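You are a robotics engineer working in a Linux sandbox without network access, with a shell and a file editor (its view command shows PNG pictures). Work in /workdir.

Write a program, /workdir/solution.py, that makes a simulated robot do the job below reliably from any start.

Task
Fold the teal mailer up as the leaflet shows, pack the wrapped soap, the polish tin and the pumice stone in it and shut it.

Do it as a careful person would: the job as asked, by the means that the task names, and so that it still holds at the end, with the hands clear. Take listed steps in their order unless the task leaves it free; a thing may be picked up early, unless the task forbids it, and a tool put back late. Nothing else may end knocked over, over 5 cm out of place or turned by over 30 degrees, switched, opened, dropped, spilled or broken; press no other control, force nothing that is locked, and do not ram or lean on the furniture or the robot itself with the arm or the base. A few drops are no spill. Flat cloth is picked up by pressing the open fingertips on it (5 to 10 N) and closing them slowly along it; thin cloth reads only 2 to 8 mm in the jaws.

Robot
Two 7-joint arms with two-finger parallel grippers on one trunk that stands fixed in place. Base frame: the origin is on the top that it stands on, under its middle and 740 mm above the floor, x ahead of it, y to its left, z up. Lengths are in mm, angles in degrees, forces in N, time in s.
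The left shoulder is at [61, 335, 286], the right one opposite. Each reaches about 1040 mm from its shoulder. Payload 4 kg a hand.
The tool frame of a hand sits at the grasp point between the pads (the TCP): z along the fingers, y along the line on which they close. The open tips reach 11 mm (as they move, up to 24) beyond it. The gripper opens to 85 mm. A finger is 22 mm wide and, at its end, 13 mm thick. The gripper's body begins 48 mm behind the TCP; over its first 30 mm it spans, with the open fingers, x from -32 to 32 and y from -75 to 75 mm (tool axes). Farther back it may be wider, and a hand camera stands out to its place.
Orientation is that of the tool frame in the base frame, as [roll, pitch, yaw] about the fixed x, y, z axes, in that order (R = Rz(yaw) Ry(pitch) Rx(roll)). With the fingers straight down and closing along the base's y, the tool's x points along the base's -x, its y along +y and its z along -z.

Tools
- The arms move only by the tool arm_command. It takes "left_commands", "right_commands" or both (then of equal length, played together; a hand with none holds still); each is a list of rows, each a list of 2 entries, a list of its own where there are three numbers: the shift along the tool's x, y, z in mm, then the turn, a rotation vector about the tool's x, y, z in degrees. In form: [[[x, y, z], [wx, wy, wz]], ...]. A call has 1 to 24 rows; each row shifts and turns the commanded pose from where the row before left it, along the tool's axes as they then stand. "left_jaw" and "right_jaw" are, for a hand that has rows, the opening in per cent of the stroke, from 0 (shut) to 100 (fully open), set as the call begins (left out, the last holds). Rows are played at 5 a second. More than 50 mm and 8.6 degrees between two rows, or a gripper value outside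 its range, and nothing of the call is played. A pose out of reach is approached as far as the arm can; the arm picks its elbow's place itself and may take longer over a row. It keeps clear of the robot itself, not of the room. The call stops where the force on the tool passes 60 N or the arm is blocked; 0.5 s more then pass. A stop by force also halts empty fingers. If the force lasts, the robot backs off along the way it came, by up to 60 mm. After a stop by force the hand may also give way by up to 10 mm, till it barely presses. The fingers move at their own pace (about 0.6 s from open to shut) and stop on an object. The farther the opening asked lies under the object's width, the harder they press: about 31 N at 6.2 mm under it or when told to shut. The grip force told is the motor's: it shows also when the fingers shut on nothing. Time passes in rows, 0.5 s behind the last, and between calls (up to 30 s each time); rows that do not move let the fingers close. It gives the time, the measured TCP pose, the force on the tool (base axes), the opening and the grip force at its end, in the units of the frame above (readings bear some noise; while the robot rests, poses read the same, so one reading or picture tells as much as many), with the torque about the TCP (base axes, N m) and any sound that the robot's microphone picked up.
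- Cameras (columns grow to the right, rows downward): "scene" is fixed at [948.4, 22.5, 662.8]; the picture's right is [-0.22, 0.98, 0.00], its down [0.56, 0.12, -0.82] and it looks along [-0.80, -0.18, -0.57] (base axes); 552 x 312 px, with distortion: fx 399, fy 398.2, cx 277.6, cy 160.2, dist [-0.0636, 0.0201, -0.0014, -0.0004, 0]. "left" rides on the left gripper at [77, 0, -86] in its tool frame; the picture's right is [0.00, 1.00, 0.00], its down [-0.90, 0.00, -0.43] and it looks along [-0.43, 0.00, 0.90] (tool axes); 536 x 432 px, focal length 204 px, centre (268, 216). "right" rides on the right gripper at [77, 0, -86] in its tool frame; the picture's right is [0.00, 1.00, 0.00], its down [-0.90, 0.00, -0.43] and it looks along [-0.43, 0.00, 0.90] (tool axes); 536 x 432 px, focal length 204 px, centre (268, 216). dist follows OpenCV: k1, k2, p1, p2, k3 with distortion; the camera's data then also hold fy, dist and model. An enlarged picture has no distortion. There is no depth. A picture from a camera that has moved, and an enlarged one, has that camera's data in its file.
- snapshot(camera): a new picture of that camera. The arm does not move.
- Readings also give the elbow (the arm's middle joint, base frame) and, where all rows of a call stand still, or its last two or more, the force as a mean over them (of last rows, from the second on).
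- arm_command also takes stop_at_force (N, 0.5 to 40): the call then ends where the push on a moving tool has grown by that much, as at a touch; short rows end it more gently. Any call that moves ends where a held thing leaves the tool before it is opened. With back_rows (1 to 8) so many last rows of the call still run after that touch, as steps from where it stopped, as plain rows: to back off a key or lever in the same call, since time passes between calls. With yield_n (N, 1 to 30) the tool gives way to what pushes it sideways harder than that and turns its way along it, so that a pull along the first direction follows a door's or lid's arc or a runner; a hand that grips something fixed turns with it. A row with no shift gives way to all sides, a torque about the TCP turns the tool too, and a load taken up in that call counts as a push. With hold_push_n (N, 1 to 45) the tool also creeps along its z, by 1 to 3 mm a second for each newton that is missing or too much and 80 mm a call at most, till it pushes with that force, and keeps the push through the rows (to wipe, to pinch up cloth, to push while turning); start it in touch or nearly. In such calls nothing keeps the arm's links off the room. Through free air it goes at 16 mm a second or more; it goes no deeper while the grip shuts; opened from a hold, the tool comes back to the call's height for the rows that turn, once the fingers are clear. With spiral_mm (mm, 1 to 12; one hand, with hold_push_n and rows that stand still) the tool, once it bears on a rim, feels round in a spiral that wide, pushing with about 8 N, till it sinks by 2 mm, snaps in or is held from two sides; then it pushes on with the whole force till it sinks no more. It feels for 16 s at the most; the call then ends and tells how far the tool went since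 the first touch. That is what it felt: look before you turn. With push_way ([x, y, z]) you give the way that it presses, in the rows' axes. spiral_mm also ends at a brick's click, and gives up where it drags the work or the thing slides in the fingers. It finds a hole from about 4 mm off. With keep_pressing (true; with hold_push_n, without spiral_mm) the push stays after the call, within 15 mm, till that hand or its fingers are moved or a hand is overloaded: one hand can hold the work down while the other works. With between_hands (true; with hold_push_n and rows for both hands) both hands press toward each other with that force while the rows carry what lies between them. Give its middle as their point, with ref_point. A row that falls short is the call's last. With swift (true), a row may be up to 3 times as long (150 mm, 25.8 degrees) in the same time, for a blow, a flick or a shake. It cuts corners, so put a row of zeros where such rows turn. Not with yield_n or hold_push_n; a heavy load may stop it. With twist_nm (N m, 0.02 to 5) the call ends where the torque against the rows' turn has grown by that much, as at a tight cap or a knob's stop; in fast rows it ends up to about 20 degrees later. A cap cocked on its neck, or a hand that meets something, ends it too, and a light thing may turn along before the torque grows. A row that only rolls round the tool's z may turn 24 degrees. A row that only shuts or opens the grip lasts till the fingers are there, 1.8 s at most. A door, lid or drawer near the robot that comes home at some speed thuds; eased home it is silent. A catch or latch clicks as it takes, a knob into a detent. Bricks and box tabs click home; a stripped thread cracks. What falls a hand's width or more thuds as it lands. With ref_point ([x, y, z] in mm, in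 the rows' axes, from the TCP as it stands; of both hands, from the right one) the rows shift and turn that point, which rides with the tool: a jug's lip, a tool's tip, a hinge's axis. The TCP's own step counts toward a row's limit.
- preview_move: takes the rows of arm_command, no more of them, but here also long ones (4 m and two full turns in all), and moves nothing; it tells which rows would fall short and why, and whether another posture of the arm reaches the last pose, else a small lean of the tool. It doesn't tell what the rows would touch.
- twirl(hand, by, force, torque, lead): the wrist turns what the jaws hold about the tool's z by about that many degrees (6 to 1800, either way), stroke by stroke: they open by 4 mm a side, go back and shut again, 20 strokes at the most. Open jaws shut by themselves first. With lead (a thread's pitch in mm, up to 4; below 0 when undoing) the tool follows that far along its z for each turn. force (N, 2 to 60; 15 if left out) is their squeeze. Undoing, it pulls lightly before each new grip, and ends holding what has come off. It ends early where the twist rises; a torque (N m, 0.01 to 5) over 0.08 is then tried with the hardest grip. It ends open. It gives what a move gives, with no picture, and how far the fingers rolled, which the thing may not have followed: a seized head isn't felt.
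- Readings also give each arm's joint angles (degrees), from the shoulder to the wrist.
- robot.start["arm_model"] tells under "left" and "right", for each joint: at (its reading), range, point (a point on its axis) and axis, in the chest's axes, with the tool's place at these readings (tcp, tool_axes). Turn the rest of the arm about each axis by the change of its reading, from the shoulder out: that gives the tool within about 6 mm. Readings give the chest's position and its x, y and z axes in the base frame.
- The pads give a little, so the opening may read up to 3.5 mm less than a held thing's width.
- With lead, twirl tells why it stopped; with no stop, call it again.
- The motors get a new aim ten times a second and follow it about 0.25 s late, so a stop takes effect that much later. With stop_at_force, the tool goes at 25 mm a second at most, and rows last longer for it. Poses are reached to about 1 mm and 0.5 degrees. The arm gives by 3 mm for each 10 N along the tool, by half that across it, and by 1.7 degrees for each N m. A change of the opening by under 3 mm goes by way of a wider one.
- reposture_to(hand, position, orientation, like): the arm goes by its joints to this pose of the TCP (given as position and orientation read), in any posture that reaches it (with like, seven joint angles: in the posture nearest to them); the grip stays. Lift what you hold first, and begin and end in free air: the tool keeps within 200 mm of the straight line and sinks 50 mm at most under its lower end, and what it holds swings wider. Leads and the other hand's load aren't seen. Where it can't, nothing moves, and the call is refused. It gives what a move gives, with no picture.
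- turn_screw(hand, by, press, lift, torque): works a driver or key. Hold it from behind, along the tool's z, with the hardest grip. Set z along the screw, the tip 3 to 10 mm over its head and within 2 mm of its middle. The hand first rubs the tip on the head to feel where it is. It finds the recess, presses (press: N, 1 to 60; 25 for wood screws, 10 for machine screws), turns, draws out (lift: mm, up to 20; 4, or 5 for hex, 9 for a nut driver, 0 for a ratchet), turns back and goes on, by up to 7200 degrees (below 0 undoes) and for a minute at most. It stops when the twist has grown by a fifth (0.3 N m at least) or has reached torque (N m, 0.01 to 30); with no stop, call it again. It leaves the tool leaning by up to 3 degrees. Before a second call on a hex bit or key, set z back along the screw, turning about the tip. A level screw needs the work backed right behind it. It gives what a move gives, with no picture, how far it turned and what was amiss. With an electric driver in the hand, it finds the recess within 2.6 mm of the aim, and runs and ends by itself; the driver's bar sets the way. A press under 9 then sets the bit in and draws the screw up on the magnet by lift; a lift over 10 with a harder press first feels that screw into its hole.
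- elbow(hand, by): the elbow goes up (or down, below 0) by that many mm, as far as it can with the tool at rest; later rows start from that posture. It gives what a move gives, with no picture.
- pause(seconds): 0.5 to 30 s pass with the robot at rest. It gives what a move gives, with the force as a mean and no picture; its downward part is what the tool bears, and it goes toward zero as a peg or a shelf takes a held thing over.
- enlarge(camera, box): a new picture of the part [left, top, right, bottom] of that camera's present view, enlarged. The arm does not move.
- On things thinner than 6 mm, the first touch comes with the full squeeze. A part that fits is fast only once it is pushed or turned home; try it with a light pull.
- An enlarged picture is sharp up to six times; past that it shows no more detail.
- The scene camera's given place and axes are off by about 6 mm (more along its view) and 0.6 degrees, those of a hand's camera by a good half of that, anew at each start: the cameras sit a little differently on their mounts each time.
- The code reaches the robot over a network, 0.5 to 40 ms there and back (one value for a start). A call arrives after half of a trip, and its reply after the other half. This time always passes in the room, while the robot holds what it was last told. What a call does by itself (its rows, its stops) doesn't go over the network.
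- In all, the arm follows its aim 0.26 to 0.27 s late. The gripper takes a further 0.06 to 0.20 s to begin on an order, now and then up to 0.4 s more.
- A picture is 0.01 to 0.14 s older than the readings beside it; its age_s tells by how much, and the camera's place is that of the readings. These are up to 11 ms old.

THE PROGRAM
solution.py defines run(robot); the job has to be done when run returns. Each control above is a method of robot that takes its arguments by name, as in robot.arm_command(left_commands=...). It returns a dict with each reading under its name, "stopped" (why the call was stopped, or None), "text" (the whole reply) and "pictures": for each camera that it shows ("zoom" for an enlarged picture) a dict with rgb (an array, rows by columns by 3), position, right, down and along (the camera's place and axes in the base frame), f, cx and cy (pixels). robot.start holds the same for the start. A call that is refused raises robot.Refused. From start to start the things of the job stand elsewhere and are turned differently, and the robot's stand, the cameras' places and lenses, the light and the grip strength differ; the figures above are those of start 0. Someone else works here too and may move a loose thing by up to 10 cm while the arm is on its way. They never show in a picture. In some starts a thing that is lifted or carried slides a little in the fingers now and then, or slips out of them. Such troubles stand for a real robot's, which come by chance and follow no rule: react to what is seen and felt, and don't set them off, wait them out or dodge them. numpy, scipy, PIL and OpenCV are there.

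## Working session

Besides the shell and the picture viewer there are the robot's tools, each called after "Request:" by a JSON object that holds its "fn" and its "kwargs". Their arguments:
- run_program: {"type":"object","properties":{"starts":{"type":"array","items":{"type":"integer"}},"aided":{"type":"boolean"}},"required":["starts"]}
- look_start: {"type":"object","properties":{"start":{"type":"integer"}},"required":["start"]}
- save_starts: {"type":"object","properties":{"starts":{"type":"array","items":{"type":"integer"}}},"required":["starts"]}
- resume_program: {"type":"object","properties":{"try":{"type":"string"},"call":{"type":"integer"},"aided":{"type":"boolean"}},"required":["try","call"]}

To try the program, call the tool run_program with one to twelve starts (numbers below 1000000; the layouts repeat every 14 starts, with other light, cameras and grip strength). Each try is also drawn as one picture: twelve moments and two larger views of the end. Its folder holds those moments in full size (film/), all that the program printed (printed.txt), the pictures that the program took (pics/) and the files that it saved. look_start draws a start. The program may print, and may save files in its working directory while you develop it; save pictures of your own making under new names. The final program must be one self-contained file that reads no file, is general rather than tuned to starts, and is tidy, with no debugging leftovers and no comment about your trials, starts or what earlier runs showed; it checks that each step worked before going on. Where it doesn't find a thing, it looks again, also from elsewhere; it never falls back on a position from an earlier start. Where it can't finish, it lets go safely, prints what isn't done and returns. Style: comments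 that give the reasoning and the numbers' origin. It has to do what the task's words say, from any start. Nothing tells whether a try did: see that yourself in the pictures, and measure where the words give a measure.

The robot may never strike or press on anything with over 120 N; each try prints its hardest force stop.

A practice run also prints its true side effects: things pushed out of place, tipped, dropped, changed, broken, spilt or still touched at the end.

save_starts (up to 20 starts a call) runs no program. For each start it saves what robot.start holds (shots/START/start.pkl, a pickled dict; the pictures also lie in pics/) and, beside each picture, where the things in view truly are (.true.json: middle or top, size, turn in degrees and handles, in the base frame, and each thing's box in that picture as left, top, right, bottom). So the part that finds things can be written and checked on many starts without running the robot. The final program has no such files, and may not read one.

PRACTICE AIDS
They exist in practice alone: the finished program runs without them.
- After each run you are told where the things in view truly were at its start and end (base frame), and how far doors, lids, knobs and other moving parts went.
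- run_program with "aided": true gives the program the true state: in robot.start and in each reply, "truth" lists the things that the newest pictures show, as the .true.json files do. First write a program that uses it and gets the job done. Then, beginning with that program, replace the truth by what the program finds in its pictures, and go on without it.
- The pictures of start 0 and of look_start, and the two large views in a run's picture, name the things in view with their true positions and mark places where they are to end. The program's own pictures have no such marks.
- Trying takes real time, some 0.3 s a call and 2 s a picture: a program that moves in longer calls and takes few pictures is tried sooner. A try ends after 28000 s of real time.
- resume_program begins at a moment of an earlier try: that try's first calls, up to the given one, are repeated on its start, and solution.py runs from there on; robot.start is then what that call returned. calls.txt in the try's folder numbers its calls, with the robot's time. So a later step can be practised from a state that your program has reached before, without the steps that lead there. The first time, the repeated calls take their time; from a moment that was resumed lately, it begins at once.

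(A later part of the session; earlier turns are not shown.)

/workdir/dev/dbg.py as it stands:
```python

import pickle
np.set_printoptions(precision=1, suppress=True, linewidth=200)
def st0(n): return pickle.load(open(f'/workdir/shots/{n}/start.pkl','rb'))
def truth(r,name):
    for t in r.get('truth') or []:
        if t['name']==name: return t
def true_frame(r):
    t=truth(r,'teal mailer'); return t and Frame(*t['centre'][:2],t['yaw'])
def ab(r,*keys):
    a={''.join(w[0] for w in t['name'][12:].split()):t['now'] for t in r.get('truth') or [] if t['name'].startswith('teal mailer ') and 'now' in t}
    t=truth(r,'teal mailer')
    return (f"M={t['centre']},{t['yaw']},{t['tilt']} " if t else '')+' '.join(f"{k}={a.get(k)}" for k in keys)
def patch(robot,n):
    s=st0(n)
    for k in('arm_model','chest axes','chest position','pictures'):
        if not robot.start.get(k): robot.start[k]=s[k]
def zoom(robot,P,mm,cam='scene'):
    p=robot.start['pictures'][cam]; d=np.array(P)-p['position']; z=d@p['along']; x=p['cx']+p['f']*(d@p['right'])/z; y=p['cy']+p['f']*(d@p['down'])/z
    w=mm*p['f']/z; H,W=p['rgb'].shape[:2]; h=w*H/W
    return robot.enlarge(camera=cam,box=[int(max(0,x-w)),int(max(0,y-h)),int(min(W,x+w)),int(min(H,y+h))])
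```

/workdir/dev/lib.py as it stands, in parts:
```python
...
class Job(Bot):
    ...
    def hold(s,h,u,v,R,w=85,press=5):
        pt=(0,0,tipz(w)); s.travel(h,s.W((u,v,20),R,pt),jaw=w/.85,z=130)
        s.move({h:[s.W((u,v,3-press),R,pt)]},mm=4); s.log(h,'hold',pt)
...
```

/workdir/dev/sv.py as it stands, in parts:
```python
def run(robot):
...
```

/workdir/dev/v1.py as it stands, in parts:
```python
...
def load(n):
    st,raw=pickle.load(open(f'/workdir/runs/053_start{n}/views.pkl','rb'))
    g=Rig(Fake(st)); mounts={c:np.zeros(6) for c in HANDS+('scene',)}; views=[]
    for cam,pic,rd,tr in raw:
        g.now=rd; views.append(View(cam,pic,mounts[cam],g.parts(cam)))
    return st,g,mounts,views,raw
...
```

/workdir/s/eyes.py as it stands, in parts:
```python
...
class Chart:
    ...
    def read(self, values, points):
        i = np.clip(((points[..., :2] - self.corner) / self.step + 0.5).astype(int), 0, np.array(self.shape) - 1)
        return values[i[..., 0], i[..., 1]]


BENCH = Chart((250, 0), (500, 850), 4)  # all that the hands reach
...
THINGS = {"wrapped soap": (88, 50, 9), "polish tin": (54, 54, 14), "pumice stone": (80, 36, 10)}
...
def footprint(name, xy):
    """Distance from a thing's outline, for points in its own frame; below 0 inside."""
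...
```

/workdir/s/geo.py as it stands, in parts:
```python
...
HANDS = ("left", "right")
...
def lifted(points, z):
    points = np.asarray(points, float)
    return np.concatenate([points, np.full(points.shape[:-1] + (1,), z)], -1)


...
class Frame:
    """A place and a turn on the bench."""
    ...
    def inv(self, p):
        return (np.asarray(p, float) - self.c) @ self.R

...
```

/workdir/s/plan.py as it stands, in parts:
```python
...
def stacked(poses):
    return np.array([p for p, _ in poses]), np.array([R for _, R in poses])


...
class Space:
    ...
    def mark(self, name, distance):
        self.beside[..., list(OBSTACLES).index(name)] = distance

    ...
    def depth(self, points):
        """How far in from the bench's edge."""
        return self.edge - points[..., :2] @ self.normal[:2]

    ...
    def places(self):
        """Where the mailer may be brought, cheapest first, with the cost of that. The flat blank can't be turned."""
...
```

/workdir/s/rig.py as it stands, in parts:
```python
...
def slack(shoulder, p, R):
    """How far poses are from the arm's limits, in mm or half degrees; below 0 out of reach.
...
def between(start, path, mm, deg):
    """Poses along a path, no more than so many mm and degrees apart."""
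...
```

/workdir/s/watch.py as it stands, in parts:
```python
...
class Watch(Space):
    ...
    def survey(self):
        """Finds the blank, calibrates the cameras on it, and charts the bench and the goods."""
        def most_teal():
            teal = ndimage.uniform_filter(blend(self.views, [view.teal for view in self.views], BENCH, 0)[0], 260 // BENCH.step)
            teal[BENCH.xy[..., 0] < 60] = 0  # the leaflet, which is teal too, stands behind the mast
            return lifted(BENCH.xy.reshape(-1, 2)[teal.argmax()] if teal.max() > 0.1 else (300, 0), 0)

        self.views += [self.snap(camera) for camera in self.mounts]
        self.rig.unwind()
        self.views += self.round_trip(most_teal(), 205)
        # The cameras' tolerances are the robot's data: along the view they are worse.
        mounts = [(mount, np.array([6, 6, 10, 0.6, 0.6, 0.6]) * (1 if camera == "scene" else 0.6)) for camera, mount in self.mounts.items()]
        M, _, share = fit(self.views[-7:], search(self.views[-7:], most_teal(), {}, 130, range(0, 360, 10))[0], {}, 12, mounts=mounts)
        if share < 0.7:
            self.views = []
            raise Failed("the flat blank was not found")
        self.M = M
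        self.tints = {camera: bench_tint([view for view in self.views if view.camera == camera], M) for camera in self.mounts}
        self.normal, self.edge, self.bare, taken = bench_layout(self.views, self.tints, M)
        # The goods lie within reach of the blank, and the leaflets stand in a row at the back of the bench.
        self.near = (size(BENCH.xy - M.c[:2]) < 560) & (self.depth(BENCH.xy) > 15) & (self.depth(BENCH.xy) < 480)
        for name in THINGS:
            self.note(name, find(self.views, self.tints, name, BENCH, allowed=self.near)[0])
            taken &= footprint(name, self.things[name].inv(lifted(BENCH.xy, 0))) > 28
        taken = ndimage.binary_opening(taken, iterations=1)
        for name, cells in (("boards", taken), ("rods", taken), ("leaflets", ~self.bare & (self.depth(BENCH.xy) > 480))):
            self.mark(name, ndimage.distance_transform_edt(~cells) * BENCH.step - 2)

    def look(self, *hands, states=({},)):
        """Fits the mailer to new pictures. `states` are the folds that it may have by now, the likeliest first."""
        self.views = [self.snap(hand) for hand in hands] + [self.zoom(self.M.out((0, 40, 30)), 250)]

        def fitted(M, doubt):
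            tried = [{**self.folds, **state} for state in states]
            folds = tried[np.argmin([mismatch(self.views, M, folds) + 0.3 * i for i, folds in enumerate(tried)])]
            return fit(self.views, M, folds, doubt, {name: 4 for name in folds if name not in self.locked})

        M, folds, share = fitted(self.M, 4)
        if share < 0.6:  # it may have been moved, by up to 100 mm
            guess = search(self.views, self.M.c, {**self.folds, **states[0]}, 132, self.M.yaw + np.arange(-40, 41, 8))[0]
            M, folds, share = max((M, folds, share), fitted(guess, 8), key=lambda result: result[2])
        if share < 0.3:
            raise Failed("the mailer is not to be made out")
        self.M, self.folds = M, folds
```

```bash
        hand, c = self.prepare(works, pinches(self.sides()))
        self.follow(hand, frames(c)[:2], 15)
        self.pinch_flap(hand, frames(c)[2])
        self.follow(hand, frames(c)[3:], 8, 5)
        self.rig.call("pause", seconds=2)
        self.follow(hand, [held(c, 60, 55)], 10, 5)
        self.rig.jaws(hand, 70, 2)
        self.rig.shift(hand, -70 * self.rig.aim[hand][1][:, 2], mm=20)
        self.folds["lid"] = -21
        self.confirm(hand, "tuck", range(53, -5, -13), 35)

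    def shut(self):
        """A finger on the tuck flap swings the lid over, keeps the flap bent till it is behind the front wall, and presses the lid home."""
        def rim(c):
            R = tool(90 - 90 * c.s, c.forward, c.s * 25)
            on = tips_at((c.s * 105.5, 0, 65) + 3 * R[:, 0], R, 0), 0, {}
            return [moved(on, 25 * Z), on]

        def swung(c, slope, fold, lean):
            point = on_tuck(c.u, slope, fold, 36, np.interp(slope + fold, (120, 200), (7, 1.5))) + Z * 11 * abs(sn(c.side))
            return pad_at(point, tool(c.camera, lean, c.side), 50, -V), 50, {"lid": slope - 88, "tuck": fold}

        def home(c, slope, lean):
            point = c.u, 63 + 70 * cs(slope) + 1.5 * sn(slope), 62 + 70 * sn(slope) - 1.5 * cs(slope) + 11 * abs(sn(c.side))
            return pad_at(point, tool(c.camera, lean, c.side), 62, V), 62, {"lid": slope - 90, "tuck": 95}

        def frames(c):
            behind = *moved(swung(c, 60, 58, 0), 25 * V)[:2], {}
            return [moved(behind, 45 * Z), behind] + [swung(c, *a) for a in ((62, 55, 0), (80, 72, 0), (95, 92, 0), (110, 106, 0),
                                                                              (130, 114, 3), (146, 118, 8), (156, 115, 16))]

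        works = options(frames, lambda c: abs(c.side) / 50 + abs(c.u) / 200, u=(0, -30, 30), camera=(0, 180), side=(0, -15, 15))
        holds = options(rim, lambda c: c.forward / 100, lambda c: c, s=(1, -1), forward=(0, 15), thickness=[0], force=[30])
        hand, c = self.prepare(works, holds)
        self.follow(hand, frames(c), 7)
        self.follow(hand, [home(c, 165, 8), home(c, 173, 4), home(c, 180, 2)], 5, jaws={hand: 62})
        self.rig.bear(hand, 10)
        self.rig.shift(hand, 90 * Z, mm=15)
        self.let_go(other(hand))
        self.look(hand, states=[{"lid": lid, "tuck": tuck} for lid, tuck in ((96, 83), (80, 95), (65, 60), (40, 55), (10, 55), (-20, 55))])
        if self.folds["back"] + self.folds["lid"] < 172:
            raise Failed("the lid did not stay shut")

    def recover(self):
        """Lets go of everything after a failure, and draws the hands back."""
        rig = self.rig
        for hand in HANDS:
            rig.aim[hand], self.grips[hand] = rig.pose(hand), None
            if rig.aim[hand][0][2] < 200:
                with contextlib.suppress(Failed):
                    if 1 < rig.width(hand) < 30:
                        rig.jaws(hand, 44)
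                    rig.shift(hand, -75 * unit(rig.aim[hand][1][:, 2] - Z), mm=12)

    def attempt(self, step):
        """Tries a step up to four times, in another way if there is a good one."""
        self.tried = []
        for _ in range(4):
            self.attempted = None
            try:
                step()
                return True
            except Failed as failure:
                print("Trying again, because", failure)
                self.tried.append(self.attempted)
                self.recover()
        return False


def run(robot):
    job = Job(Rig(robot))
    steps = {"find the mailer and the goods": job.survey, "fold the front wall": job.fold_front,
             "raise the back wall": job.raise_back, "fold the back wall": job.fold_back}
    for s, side in ((1, "first"), (-1, "second")):
        steps[f"fold the {side} front ear"] = functools.partial(job.fold_ear, "front", s)
        steps[f"fold the {side} back ear"] = functools.partial(job.fold_ear, "back", s)
        if s > 0:
            steps["right the back wall"] = functools.partial(job.right_back_wall, s)
        steps[f"roll the {side} side wall"] = functools.partial(job.roll, s)
    for name, s in zip(THINGS, (1, -1, 0)):
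        steps[f"pack the {name}"] = functools.partial(job.pack, name, s)
    steps.update({"fold the first wing": functools.partial(job.fold_wing, 1), "fold the second wing": functools.partial(job.fold_wing, -1),
                  "fold the tuck flap": job.fold_tuck, "shut the lid": job.shut})
    for i, step in enumerate(steps.values()):
        if not job.attempt(step):
            print("Not done:", ", ".join(list(steps)[i:]))
            return
E
cat > dev/world.py <<'E'
# builds offline worlds from saved surveys
import glob,sys
for f in ('geo','rig','eyes','plan','watch'): exec(open(f'/workdir/s/{f}.py').read())
exec(open('/workdir/dev/dbg.py').read())
ims=[]
for n in range(14):
    st,raw=pickle.load(open(glob.glob(f'/workdir/runs/05[56]_start{n}/views.pkl')[0],'rb'))
    g=Rig(SimpleNamespace(start=st)); w=Watch(g); it=iter(raw)
    def snap(camera=None):
        cam,pic,rd,tr=next(it); g.now=rd; return w.view(cam,pic)
    w.snap=snap; g.unwind=lambda:None; w.round_trip=lambda *a:[snap() for _ in range(len(raw)-3)]
    w.survey()
    st=dict(st,pictures={'scene':st['pictures']['scene']})
    pickle.dump((st,dict(g.now,pictures=None),dict(normal=w.normal,edge=w.edge,bare=w.bare,near=w.near,beside=w.beside),w.M.row[0],{k:f.row[0] for k,f in w.things.items()}),open(f'/workdir/dev/w{n}.pkl','wb'))
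    rgb=np.dstack([blend(w.views,[v.rgb[...,k] for v in w.views],BENCH,0)[0] for k in range(3)])
    for k,col in ((4,(120,0,0)),(3,(0,0,120)),(0,(0,0,0))): m=w.beside[...,k]<0; rgb[m]=rgb[m]*.5+col
    rgb[abs(w.depth(BENCH.xy))<2.5]=(0,255,0)
    ims.append(rgb[::-1,::-1][40:])
ims.append(ims[0]*0)
cv2.imwrite('/workdir/pics/sv.png',np.clip(np.vstack([np.hstack(ims[i:i+3]) for i in range(0,15,3)]),0,255).astype(np.uint8)[...,::-1])
E
time python3 dev/world.py
```

```text
real	1m34.682s
user	1m35.341s
sys	0m2.294s
```

View /workdir/pics/sv.png

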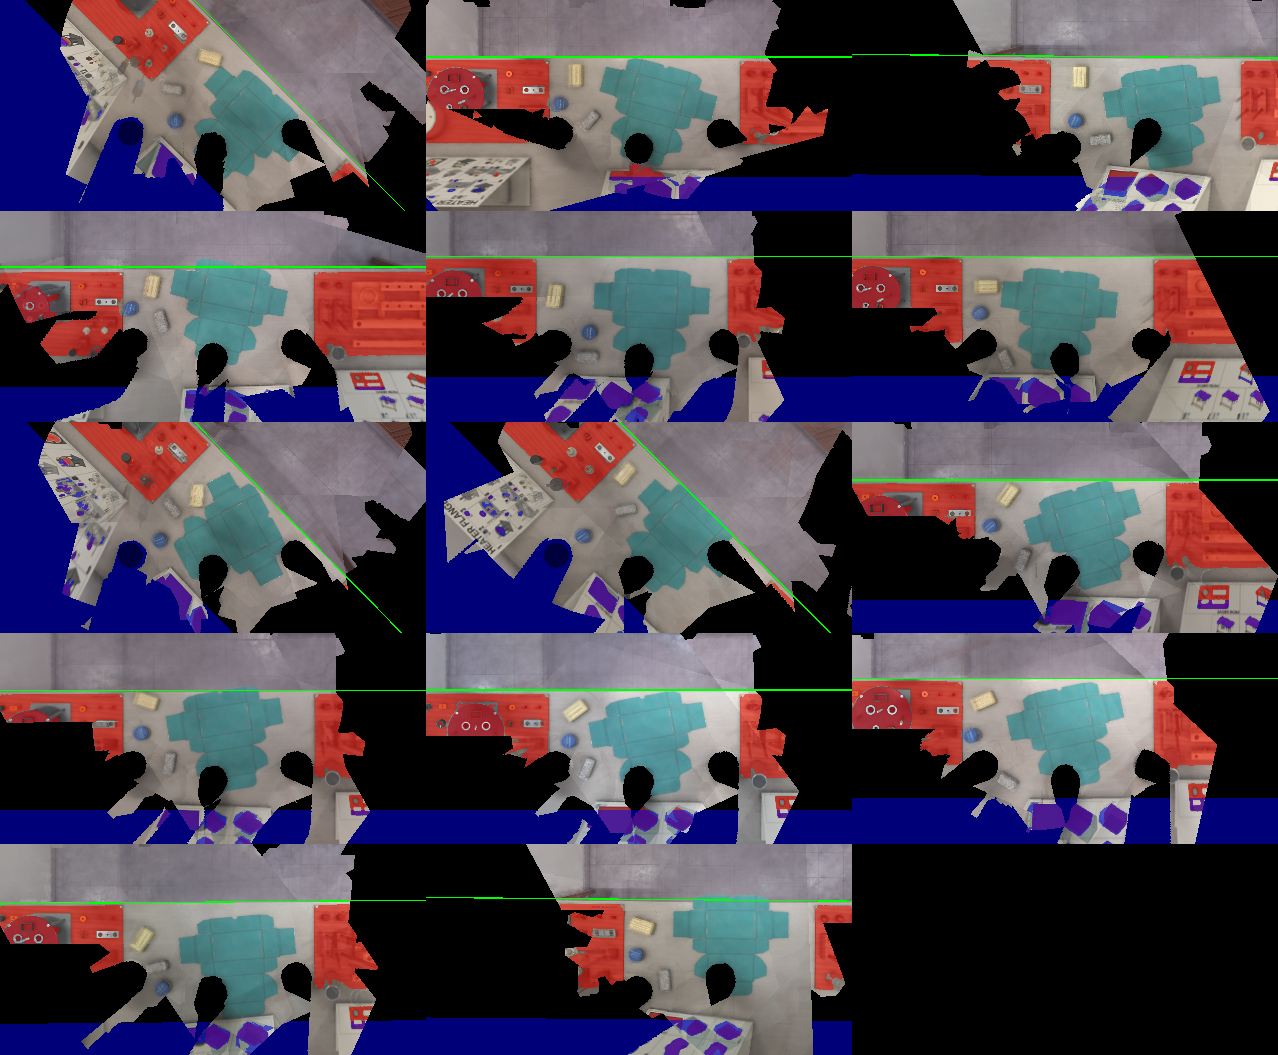

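```bash
cd /workdir; python3 - <<'E'
s=open('s/watch.py').read()
old=s[s.index("        taken = ndimage.binary_opening"):s.index("    def look(")]
new='''        # A neighbour's board reaches to the back of the bench, also where the arms hide it.
        along = ((BENCH.xy @ np.cross(Z, self.normal)[:2] + 1200) / 6).astype(int)
        taken = ndimage.binary_opening(taken) & (self.depth(BENCH.xy) < 450)
        taken |= (np.bincount(along.ravel(), taken.ravel()) > 20)[along] & (self.depth(BENCH.xy) > 0)
        for name in ("boards", "rods"):
            self.mark(name, ndimage.distance_transform_edt(~taken) * BENCH.step - 2)
        self.mark("leaflets", 492 - self.depth(BENCH.xy))
        self.bare &= ~taken

'''
s=s.replace(old,new)
s=s.replace("# The goods lie within reach of the blank, and the leaflets stand in a row at the back of the bench.","# The goods lie within reach of the blank. The leaflets stand in a row, 470 mm from the edge, and lean back.")
s=s.replace("(self.depth(BENCH.xy) < 480)\n","(self.depth(BENCH.xy) < 465)\n")
s=s.replace('''            taken &= footprint(name, self.things[name].inv(lifted(BENCH.xy, 0))) > 28
''','''            its = footprint(name, self.things[name].inv(lifted(BENCH.xy, 0))) < 24
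            taken, self.bare = taken & ~its, self.bare | its
''')
open('s/watch.py','w').write(s)
E
sed -i 's/^for n in range(14):/for n in range(int(sys.argv[1]),14,2):/; /^ims.append(ims\[0\]\*0)/d; /^cv2.imwrite/d' dev/world.py
export OMP_NUM_THREADS=1 OPENBLAS_NUM_THREADS=1
(python3 dev/world.py 0 & python3 dev/world.py 1; wait)
cat > dev/sim.py <<'E'
import sys,time,traceback
src=''.join(open(f'/workdir/s/{f}.py').read() for f in ('geo','rig','eyes','plan','watch','handle','steps'))
open('/tmp/all.py','w').write(src); exec(compile(src,'/tmp/all.py','exec'))
exec(open('/workdir/dev/dbg.py').read())
VERB='-v' in sys.argv
def short(c): return c and ' '.join(f'{k[:3]}={v:g}' for k,v in vars(c).items() if k not in('force','thickness'))
class FRig(Rig):
    def __init__(s,st,now):
        super().__init__(SimpleNamespace(start=st)); s.now=now; s.aim={h:Rig.pose(s,h) for h in HANDS}; s.w=dict.fromkeys(HANDS,85); s.t=0
    def pose(s,h): return s.aim[h]
    def parts(s,c): return []
    def call(s,name,**k): s.t+=k.get('seconds',0)
    def move(s,paths,mm=45,deg=8,jaws=None,**o):
        for h,p in paths.items():
            ps=between(s.aim[h],p,mm,deg); s.t+=.2*len(ps)+.5
            sl=slack(s.shoulder[h],*stacked(ps)).min()
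            if sl<-8: print('      !! slack',h,round(sl),traceback.extract_stack()[-3].name,traceback.extract_stack()[-3].lineno)
            s.aim[h]=p[-1]
        s.w.update(jaws or {}); s.heard+='click'; return True
    def width(s,h):
        if s.w[h]==0 and s.job.loaded==h: return THINGS[s.job.last_seen[0]][1]
        if s.w[h]==0 and s.job.grips[h]: return s.job.grips[h].thickness
        return s.w[h] or 2
    def bear(s,h,f): return -14*Z if f==20 and not s.job.grips[h] else 0*Z
    def reaches(s,h,p): return True
    def settle(s,h): pass
class SJob(Job):
    def __init__(s,rig):
        super().__init__(rig); rig.job=s
    def survey(s):
        s.__dict__.update(W); s.M=Frame(*M0); s.things={k:Frame(*r) for k,r in T0.items()}
    def look(s,*h,states=({},)):
        s.folds.update(states[0])
        if ('back ear',1) in states[0]: s.folds['back']=72
    def snap(s,c): pass
    def spot(s,*a): return True
    def bite(s,*a): return 0*Z
    def choose(s,*a,**k):
        t=time.time(); p=super().choose(*a,**k); s.last=p
        if VERB: print(f'      plan {p.cost:.2f} at {p.place.row[0]} {"stay" if p.place is s.M else ""} {p.hand} [{short(p.work.choice)}] hold [{p.hold and short(p.hold.choice)}] {time.time()-t:.1f}s')
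        return p
    def bring(s,leg):
        s.notes.append(f'carry{leg.hand[0].upper()}({leg.cost:.1f})->{leg.places[-1].round().astype(int).tolist()}'); super().bring(leg)
    def set_aside(s,name,used):
        super().set_aside(name,used); s.notes.append(f'{name[-5:]}->{s.things[name].c[:2].round().astype(int).tolist()}')
    def attempt(s,step):
        s.notes=[]; s.last=None; t=time.time(); ok=super().attempt(step)
        name=step.func.__name__+str(step.args) if hasattr(step,'func') else step.__name__
        if s.last and (VERB or s.notes or s.last.cost>1.3 or not ok): print(f'  {name[-22:]:22} {s.last.cost:.2f} {s.last.hand[0]} {time.time()-t:.0f}s',*s.notes)
        return ok
Job=SJob
for n in [int(a) for a in sys.argv[1:] if a[0]!='-']:
    st,now,W,M0,T0=pickle.load(open(f'/workdir/dev/w{n}.pkl','rb'))
    g=FRig(st,now); Rig_=Rig; Rig=lambda r:g; t=time.time(); print('== layout',n,M0.round())
    try: run(None)
    except Exception: traceback.print_exc()
    Rig=Rig_; print('  cpu',round(time.time()-t),'robot',round(g.t),flush=True)
E
time python3 dev/sim.py 3 -v
```

```text
Traceback (most recent call last):
  File "/workdir/dev/sim.py", line 54, in <module>
    g=FRig(st,now); Rig_=Rig; Rig=lambda r:g; t=time.time(); print('== layout',n,M0.round())
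  File "/workdir/dev/sim.py", line 9, in __init__
    super().__init__(SimpleNamespace(start=st)); s.now=now; s.aim={h:Rig.pose(s,h) for h in HANDS}; s.w=dict.fromkeys(HANDS,85); s.t=0
    ~~~~~~~~~~~~~~~~^^^^^^^^^^^^^^^^^^^^^^^^^^^
  File "/tmp/all.py", line 341, in __init__
    self.aim = {hand: self.pose(hand) for hand in HANDS}
                      ~~~~~~~~~^^^^^^
  File "/workdir/dev/sim.py", line 10, in pose
    def pose(s,h): return s.aim[h]
                          ^^^^^
AttributeError: 'FRig' object has no attribute 'aim'

real	0m0.567s
user	0m0.521s
sys	0m0.044s
```

```bash
cd /workdir; ls; ls s dev; wc -l s/*.py; cat mk; cat s/geo.py s/rig.py
```

```text
__pycache__
backup
dev
mk
mont.py
pics
runs
s
shots
solution.py
src
start0
dev:
chk.py
dbg.py
gv.py
lib.py
maps.py
off.py
rect.py
sim.py
sv.py
t1.py
t10.py
t11.py
t12.py
t13.py
t14.py
t15.py
t16.py
t17.py
t18.py
t19.py
t2.py
t20.py
t21.py
t22.py
t23.py
t24.py
t3.py
t4.py
t5.py
t6.py
t7.py
t8.py
t9.py
v1.py
v2.py
v3.py
v4.py
w0.pkl
w1.pkl
w10.pkl
w11.pkl
w12.pkl
w13.pkl
w2.pkl
w3.pkl
w4.pkl
w5.pkl
w6.pkl
w7.pkl
w8.pkl
w9.pkl
world.py

s:
eyes.py
geo.py
handle.py
plan.py
rig.py
steps.py
watch.py
  237 s/eyes.py
  273 s/geo.py
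  269 s/handle.py
  296 s/plan.py
  180 s/rig.py
  419 s/steps.py
   94 s/watch.py
 1768 total
#!/bin/bash
cat "$@" > solution.py && python3 -m py_compile solution.py && echo built
"""Folds the teal mailer, packs the soap, the polish tin and the pumice stone, and shuts it.

The mailer's frame has its origin under the middle of the floor panel, u along the floor's length and
v toward the lid. Lengths are in mm, angles in degrees, forces in N.

A crease springs back: it rests at about 0.6 of the angle that it was held at. So every flap is folded
far beyond its place. One hand does that while the other holds the card. The hands are bulky and the
arms stand close to the work, so before each step a planner chooses where the mailer is to lie, which
hand works and how both are turned. The cameras then fit a model of the card to its teal outline.
"""
import contextlib
import functools
import itertools
from types import SimpleNamespace

import cv2
import numpy as np
from scipy import ndimage
from scipy.spatial import cKDTree
from scipy.spatial.transform import Rotation

U, V, Z = np.eye(3)
HANDS = ("left", "right")


class Failed(Exception):
    """A step did not work."""


def sn(a):
    return np.sin(np.radians(a))


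def cs(a):
    return np.cos(np.radians(a))


def size(v):
    return np.linalg.norm(v, axis=-1)


def unit(v):
    return np.asarray(v, float) / size(v)[..., None]


def bearing(v):
    return np.degrees(np.arctan2(v[1], v[0]))


def heading(deg):
    return np.array([cs(deg), sn(deg), 0])


def rot(axis, deg):
    x, y, z = unit(axis)
    k = np.array([[0, -z, y], [z, 0, -x], [-y, x, 0]])
    return np.eye(3) + sn(deg) * k + (1 - cs(deg)) * k @ k


def wrap(deg):
    return (deg + 180) % 360 - 180


def ramp(values, zero, one):
    return np.clip((values - zero) / (one - zero), 0, 1)


def other(hand):
    return HANDS[hand == "left"]


def shifted(pose, by):
    return pose[0] + by, pose[1]


def lifted(points, z):
    points = np.asarray(points, float)
    return np.concatenate([points, np.full(points.shape[:-1] + (1,), z)], -1)


def thinned(points, step):
    return points[np.unique((points / step).round(), axis=0, return_index=True)[1]]


def table(*columns):
    """All combinations, one in each row."""
    return np.array(list(itertools.product(*columns)), float).reshape(-1, len(columns))


class Frame:
    """A place and a turn on the bench."""

    def __init__(self, x, y, yaw):
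        self.c, self.yaw, self.R, self.row = np.array([x, y, 0.0]), yaw, rot(Z, yaw), np.array([[x, y, yaw]], float)

    def out(self, p):
        return np.asarray(p, float) @ self.R.T + self.c

    def inv(self, p):
        return (np.asarray(p, float) - self.c) @ self.R

    def pose(self, pose):
        return self.out(pose[0]), self.R @ pose[1]

    def local(self, pose):
        return self.inv(pose[0]), self.R.T @ pose[1]

    def toward(self, goal):
        """Places on the straight way to another frame."""
        way = goal.row - self.row
        way[0, 2] = wrap(way[0, 2])
        return self.row + np.linspace(0, 1, 2 + int(self.off(goal.row)[0] / 20))[:, None] * way

    def off(self, places):
        """About how far a corner of the box is from where it would be at these places."""
        return size(places[:, :2] - self.c[:2]) + 2 * abs(wrap(places[:, 2] - self.yaw))


def spins(places):
    """Many frames at once are `places`: rows of x, y and yaw."""
    c, s = cs(places[:, 2]), sn(places[:, 2])
    return np.stack([c, -s, 0 * c, s, c, 0 * c, 0 * c, 0 * c, 0 * c + 1], 1).reshape(-1, 3, 3)


def spread(places, points):
    return points @ spins(places).transpose(0, 2, 1) + lifted(places[:, None, :2], 0)


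# --------------------------------------------------------------- the mailer
def mirrored(half):
    return half + [(-u, v) for u, v in half[::-1]]


# The blank, measured in pictures; the card is 3 mm thick. name: (parent, point on the crease, axis, outline)
# The floor's own angle tips it up about the back crease. Each end strip is outer wall, top and inner wall.
PANELS = {
    "floor": (None, (0, 56.5), -U, mirrored([(103.5, -56.5), (103.5, 56.5)])),
    "front": ("floor", (0, -56.5), -U, mirrored([(11, -116.5), (100, -116.5), (100, -56.5)])),
    "back": ("floor", (0, 56.5), U, mirrored([(100, 56.5), (100, 117.5)])),
    "lid": ("back", (0, 117.5), U, mirrored([(92, 117.5), (92, 226.5)])),
    "tuck": ("lid", (0, 226.5), U, mirrored([(87, 226.5), (87, 268), (83, 277), (75, 280.5)])),
}
EAR = [(100, 59.5), (151, 59.5), (151, 98.5), (126, 113), (100, 114)]
for side in (1, -1):
    for flap, carrier, crease, outline in (
        ("front ear", "front", 100, [(u, -v) for u, v in EAR]),
        ("back ear", "back", 100, EAR),
        ("outer", "floor", 103.5, [(103.5, -57), (164, -57), (164, 57), (103.5, 57)]),
        ("top", ("outer", side), 164, [(164, -54), (170.5, -53), (170.5, 53), (164, 54)]),
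        ("inner", ("top", side), 170.5, [(170.5, -53), (229, -50), (229, 50), (170.5, 53)]),
        ("wing", "lid", 92, [(92, 120), (108, 124), (126, 141), (143, 166), (143, 201), (92, 219)]),
    ):
        PANELS[flap, side] = (carrier, (side * crease, 0), -side * V, [(side * u, v) for u, v in outline])


def along_outline(corners, step):
    corners = np.asarray(corners, float)
    return np.vstack([np.linspace(a, b, max(1, int(size(b - a) / step)), endpoint=False)
                      for a, b in zip(corners, np.roll(corners, -1, 0))])


def depth_in(corners, points):
    polygon = np.asarray(corners, np.float32)
    return np.array([cv2.pointPolygonTest(polygon, (float(u), float(v)), True) for u, v in points])


def face_of(corners, step=14):
    spans = [np.arange(a + step / 2, b, step) for a, b in zip(np.min(corners, 0), np.max(corners, 0))]
    inside = table(*spans)
    return lifted(np.vstack([along_outline(corners, step / 2), inside[depth_in(corners, inside) > 0]]), 1.5)


def rim_of(corners):
    points = along_outline(corners, 6)
    ahead = np.roll(points, -1, 0) - points
    return np.stack([lifted(points + ahead / 2, 0), lifted(points + ahead / 2, 3), lifted(points + ahead, 0)], 1)


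FACES = {name: face_of(panel[3]) for name, panel in PANELS.items()}
RIMS = {name: rim_of(panel[3]) for name, panel in PANELS.items()}
CORNERS = {name: np.vstack([lifted(panel[3], 0), lifted(panel[3], 3)]) for name, panel in PANELS.items()}


def placed(folds):
    """For each panel, the (R, t) that carries it from the flat blank to where the fold angles put it."""
    moves = {None: (np.eye(3), folds.get("slide", 0) * V)}
    for name, (parent, pivot, axis, _) in PANELS.items():
        R, t = moves[parent]
        pivot = np.array([*pivot, 1.5])
        Q = R @ rot(axis, folds[name]) if folds.get(name) else R
        moves[name] = Q, R @ pivot + t - Q @ pivot
    return {name: moves[name] for name in PANELS}


def folded(points, folds):
    return [points[name] @ R.T + t for name, (R, t) in placed(folds).items()]


def card(folds):
    return np.vstack(folded(FACES, folds))


# -------------------------------------------------------------- the gripper
def tip_z(width):
    """How far the tips reach beyond the TCP: they swing on 57 mm links."""
    return np.sqrt(57.15 ** 2 - (width / 2 - 5.5) ** 2) - 32.9


def tool(camera, forward=0, side=0):
    """Fingers down, camera toward that azimuth; then the wrist leans to -v and to +u."""
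    x = heading(camera)
    return rot(U, forward) @ rot(V, side) @ np.column_stack([x, np.cross(-Z, x), -Z])


def tips_at(point, R, width):
    """The pose that puts the middle between the fingertips on a point."""
    return np.asarray(point, float) - R[:, 2] * tip_z(width), R


def pad_at(point, R, width, toward):
    """The pose that puts the tip of one pad, the one on the side `toward`, on a point."""
    return tips_at(np.asarray(point, float) - R[:, 1] * np.sign(R[:, 1] @ toward) * width / 2, R, width)


FINGERS = 8  # so many of the hull's boxes are the fingers


def hull(width):
    """The hand as boxes (x0, x1, y0, y1, z0, z1) in the tool frame, measured in pictures of it."""
    h, t = width / 2, tip_z(width)
    half = [(-11, 11, h, h + 6, t - 37, t), (-11, 11, h, h + 15, t - 44, t - 7),
            (-11, 11, h, h + 21, t - 44, t - 20), (-11, 11, h, h + 27, t - 44, t - 33),
            (-11, 11, h + 10, h + 31, t - 57, t - 44), (-15, 15, 0.6 * h + 2, h + 13, -48, t - 44),
            (-19, 19, 0, 0.6 * h + 20, -70, -48), (-16, 16, 57, 75, -92, -35), (-14, 14, 30, 60, -92, -78)]
    boxes = [b for x0, x1, y0, y1, z0, z1 in half for b in ((x0, x1, y0, y1, z0, z1), (x0, x1, -y1, -y0, z0, z1))]
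    return np.array(boxes + [(-30, 30, -30, 30, -75, -48), (-38, 38, -38, 38, -150, -75), (-58, -38, -14, 14, -115, -75),
                             (38, 91, -13, 13, -108, -72), (38, 85, -43, 43, -165, -130), (-44, 44, -44, 44, -340, -150)], float)


# The edges of one finger, from the tip of its pad's face; it lies toward +y, and its back slopes by 22 degrees.
FINGER = np.array([(x, y, -z) for x in (-11, -4, 4, 11) for z in np.arange(0, 52, 3.5)
                   for y in (0, np.interp(z, (0, 7, 51), (6.5, 13, 31)))])
SHUT = np.vstack([FINGER, FINGER * (1, -1, 1)])


def touching(name, folds, at, R, shape):
    """Where a shape that is turned by R just touches a panel's outer face, opposite the blank's point `at`."""
    Q, t = placed(folds)[name]
    local = shape @ R.T @ Q
    depth = depth_in(PANELS[name][3], local[:, :2] + at)
    return Q @ (*at, -local[depth >= min(-1, depth.max()), 2].max()) + t


def gap(pose, boxes, points):
    """Least distance from points to the boxes of a hand; below 0 inside."""
    p = (points - pose[0]) @ pose[1]
    p = p[(abs(p[:, :2]).max(1) < 125) & (p[:, 2] < 70)]
    d = np.maximum(boxes[:, None, 0::2] - p, p - boxes[:, None, 1::2])
    return (size(np.maximum(d, 0)) + np.minimum(d.max(2), 0)).min(initial=30)


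def points_on(boxes, shares=(0, 1)):
    return boxes[:, None, 0::2] + table(shares, shares, shares) * (boxes[:, None, 1::2] - boxes[:, None, 0::2])


@functools.cache
def skin_at(width):
    return thinned(np.vstack([*points_on(hull(width)[:-6]), *points_on(hull(width)[-6:], (0, 0.5, 1))]), 5)


def skin(pose, width):
    """Points all over a hand."""
    return skin_at(round(width)) @ pose[1].T + pose[0]


# ----------------------------------------------------------------- the arms
UPPER_ARM, FOREARM, WRIST = 421, 314, 310  # shoulder to elbow to wrist to TCP, from the arm model
MAST_PLATE = np.array([(-30, 75, -30, 30, 50, 95)])  # the camera mast stands at the origin; this juts out of its foot


def joints(shoulder, p, R):
    """Elbow and wrist for tool poses, with the elbow at its highest."""
    wrist = p - WRIST * R[..., 2]
    span, ahead = size(wrist - shoulder)[..., None], unit(wrist - shoulder)
    along = np.minimum(UPPER_ARM, (UPPER_ARM ** 2 - FOREARM ** 2 + span ** 2) / (2 * span))
    up = np.sqrt(np.maximum(0, UPPER_ARM ** 2 - along ** 2))
    return shoulder + along * ahead + up * unit(Z - ahead * ahead[..., 2:]), wrist


def links(shoulder, p, R):
    """Points along the middle of the arm, from the shoulder to the gripper's body."""
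    chain = np.broadcast_arrays(shoulder, *joints(shoulder, p, R), p - 150 * R[..., 2])
    return np.concatenate([np.linspace(a, b, n, axis=-2) for a, b, n in zip(chain, chain[1:], (9, 8, 4))], -2)


def slack(shoulder, p, R):
    """How far poses are from the arm's limits, in mm or half degrees; below 0 out of reach.

    The elbow's stop keeps the wrist 245 mm from the shoulder, the wrist bends by 117 degrees, and
    the last joint has its stop where the camera points to the inside of that bend."""
    elbow, wrist = joints(shoulder, p, R)
    span, fore = size(wrist - shoulder), unit(wrist - elbow)
    bend = np.degrees(np.arccos(np.clip((fore * R[..., 2]).sum(-1), -1, 1)))
    inside = 0.15 * (shoulder - wrist) * (1, 1, 0) / span[..., None] - fore
    roll = abs(np.degrees(np.arctan2((inside * R[..., 1]).sum(-1), (inside * R[..., 0]).sum(-1))))
    return np.minimum(np.minimum(span - 258, 722 - span), np.minimum(2 * (110 - bend), roll - 15))


def tube(a, b, radius):
    across = np.linalg.svd([b - a])[2][1:]
    return (np.linspace(a, b, 12)[:, None] + radius * np.array([heading(t)[:2] for t in range(0, 360, 30)]) @ across).reshape(-1, 3)


def between(start, path, mm, deg):
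    """Poses along a path, no more than so many mm and degrees apart."""
    (p, R), out = start, []
    for q, Q in path:
        turn = Rotation.from_matrix(R.T @ Q).as_rotvec()
        n = max(1, int(np.ceil(max(size(q - p) / mm, np.degrees(size(turn)) / deg) - 1e-6)))
        shares = np.arange(1, n + 1)[:, None] / n
        out += zip(p + (q - p) * shares, R @ Rotation.from_rotvec(turn * shares).as_matrix())
        p, R = q, Q
    return out


def as_rows(start, poses):
    return [[(R.T @ (q - p)).tolist(), Rotation.from_matrix(R.T @ Q).as_rotvec(degrees=True).tolist()]
            for (p, R), (q, Q) in zip([start] + poses, poses)]


class Rig:
    """The robot, driven by poses in the base frame. `aim` is the pose that each hand was last told."""

    def __init__(self, robot):
        self.robot, self.now, self.heard = robot, robot.start, ""
        self.chest = np.array(robot.start["chest axes"], float), np.array(robot.start["chest position"], float)
        self.shoulder = {}
        for hand in HANDS:
            points = self.chain(hand)[0]
            self.shoulder[hand] = np.array([*points[0, :2], points[1, 2]])
        self.aim = {hand: self.pose(hand) for hand in HANDS}

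    def pose(self, hand):
        turn = Rotation.from_euler("xyz", self.now[hand + "_orientation"], degrees=True)
        return np.array(self.now[hand + "_position"], float), turn.as_matrix()

    def force(self, hand):
        return np.array(self.now[hand + "_ft_force"], float)

    def width(self, hand):
        return float(np.clip(self.now[hand + "_width"], 0, 85))

    def chain(self, hand):
        """Where the joints are now, and their axes."""
        model = self.robot.start["arm_model"][hand]
        R, t, points, axes = self.chest[0].T, self.chest[1], [], []
        for point, axis, turn in zip(model["point"], model["axis"], np.subtract(self.now[hand + "_joint angles"], model["at"])):
            points.append(R @ point + t)
            axes.append(R @ axis)
            R = R @ rot(axis, turn)
            t = points[-1] - R @ point
        return np.array(points), np.array(axes)

    def parts(self, camera):
        """The robot as that camera may see it: convex clouds of points."""
        parts = [tube(Z * 0, Z * 55, 52), tube(Z * 55, Z * 700, 30), *points_on(MAST_PLATE)]
        for hand in HANDS:
            (p, R), boxes, points = self.pose(hand), hull(self.width(hand)), self.chain(hand)[0]
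            spine = [self.shoulder[hand] * (1, 1, 0), self.shoulder[hand], points[3], points[5], p - 150 * R[:, 2]]
            parts += [tube(a, b, 52) for a, b in zip(spine, spine[1:3 if hand == camera else 5])]
            parts += list(points_on(boxes[:-5 if hand == camera else -1]) @ R.T + p)
        return parts

    def call(self, name, **arguments):
        self.now = {**self.now, **getattr(self.robot, name)(**arguments)}
        self.heard += self.now["text"]
        return self.now

    def move(self, paths, mm=45, deg=8, jaws=None, **options):
        """Follows a path with one hand or both; `jaws` are openings in mm. False if it ended at an awaited touch."""
        poses = {hand: between(self.aim[hand], path, mm, deg) for hand, path in paths.items()}
        count = max(map(len, poses.values()))
        poses = {hand: p + p[-1:] * (count - len(p)) for hand, p in poses.items()}
        jaws = {hand + "_jaw": float(np.clip(width / 0.85, 0, 100)) for hand, width in (jaws or {}).items()}
        for first in range(0, count, 24):
            part = {hand: p[first:first + 24] for hand, p in poses.items()}
            rows = {hand + "_commands": as_rows(self.aim[hand], p) for hand, p in part.items()}
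            stopped = self.call("arm_command", **rows, **jaws, **options)["stopped"]
            self.aim.update({hand: p[-1] for hand, p in part.items()})
            if stopped or "out of reach" in self.now["text"]:
                self.aim.update({hand: self.pose(hand) for hand in paths})
                if stopped and "held thing" in stopped:
                    # Spread fingers that come off the card read like a grip that lets go. Real grips are checked by their width.
                    row = min(count - 1, first + int(stopped.split("row ")[1].split()[0]) - 1)
                    return self.move({hand: p[row:] for hand, p in poses.items()}, mm, deg, **options)
                if stopped and "stop_at_force" in options:
                    return False
                raise Failed(stopped or "a pose was out of reach")
            jaws = {}
        return True

    def shift(self, hand, by, **options):
        return self.move({hand: [shifted(self.aim[hand], by)]}, **options)

    def jaws(self, hand, width, rows=3):
        self.move({hand: [self.aim[hand]] * rows}, jaws={hand: width})

    def bear(self, hand, force):
        """Lowers or lifts a hand till it bears down with that force; the arm gives 0.3 mm a newton. Gives the way that it took."""
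        way = 0 * Z
        for _ in range(8):
            missing = force - self.force(hand)[2]
            if abs(missing) < 3:
                return way
            step = -Z * np.clip(missing, -30, 30) * 0.28
            self.shift(hand, step)
            way = way + step
        if force > 5 and self.force(hand)[2] < force / 2:
            raise Failed("there is nothing to bear on")
        return way

    def reaches(self, hand, path):
        """Asks the robot whether its arm can follow a path from where it is."""
        poses = between(self.aim[hand], path, 1000, 100)
        poses = [poses[i] for i in np.unique(np.linspace(0, len(poses) - 1, 24).round().astype(int))]
        try:
            return "fall short" not in self.robot.preview_move(**{hand + "_commands": as_rows(self.aim[hand], poses)})["text"]
        except self.robot.Refused:
            return False

    def settle(self, hand):
        """In free air: takes out what a stop has left between the aim and the real pose."""
        goal = self.aim[hand]
        for _ in range(3):
            p, R = self.pose(hand)
            if size(p - goal[0]) < 2.2 and Rotation.from_matrix(R.T @ goal[1]).magnitude() < np.radians(1.1):
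                return
            if size(self.force(hand)) > 12:
                break
            self.aim[hand] = p, R
            self.move({hand: [goal]})
        raise Failed("the arm was held up on its way")

    def unwind(self):
        """Turns the hands till their last joints are in the middle of their range, and lifts the elbows."""
        paths = {}
        for hand, (p, R) in self.aim.items():
            needed = -self.now[hand + "_joint angles"][6] * np.sign(self.chain(hand)[1][6, 2])
            turn = needed + wrap(bearing(p - self.shoulder[hand]) - bearing(R[:, 0]) - needed)
            paths[hand] = [(p, rot(Z, turn * i / 4) @ R) for i in range(1, 5)]
        self.move(paths)
        for hand in HANDS:
            self.call("elbow", hand=hand, by=300)
```

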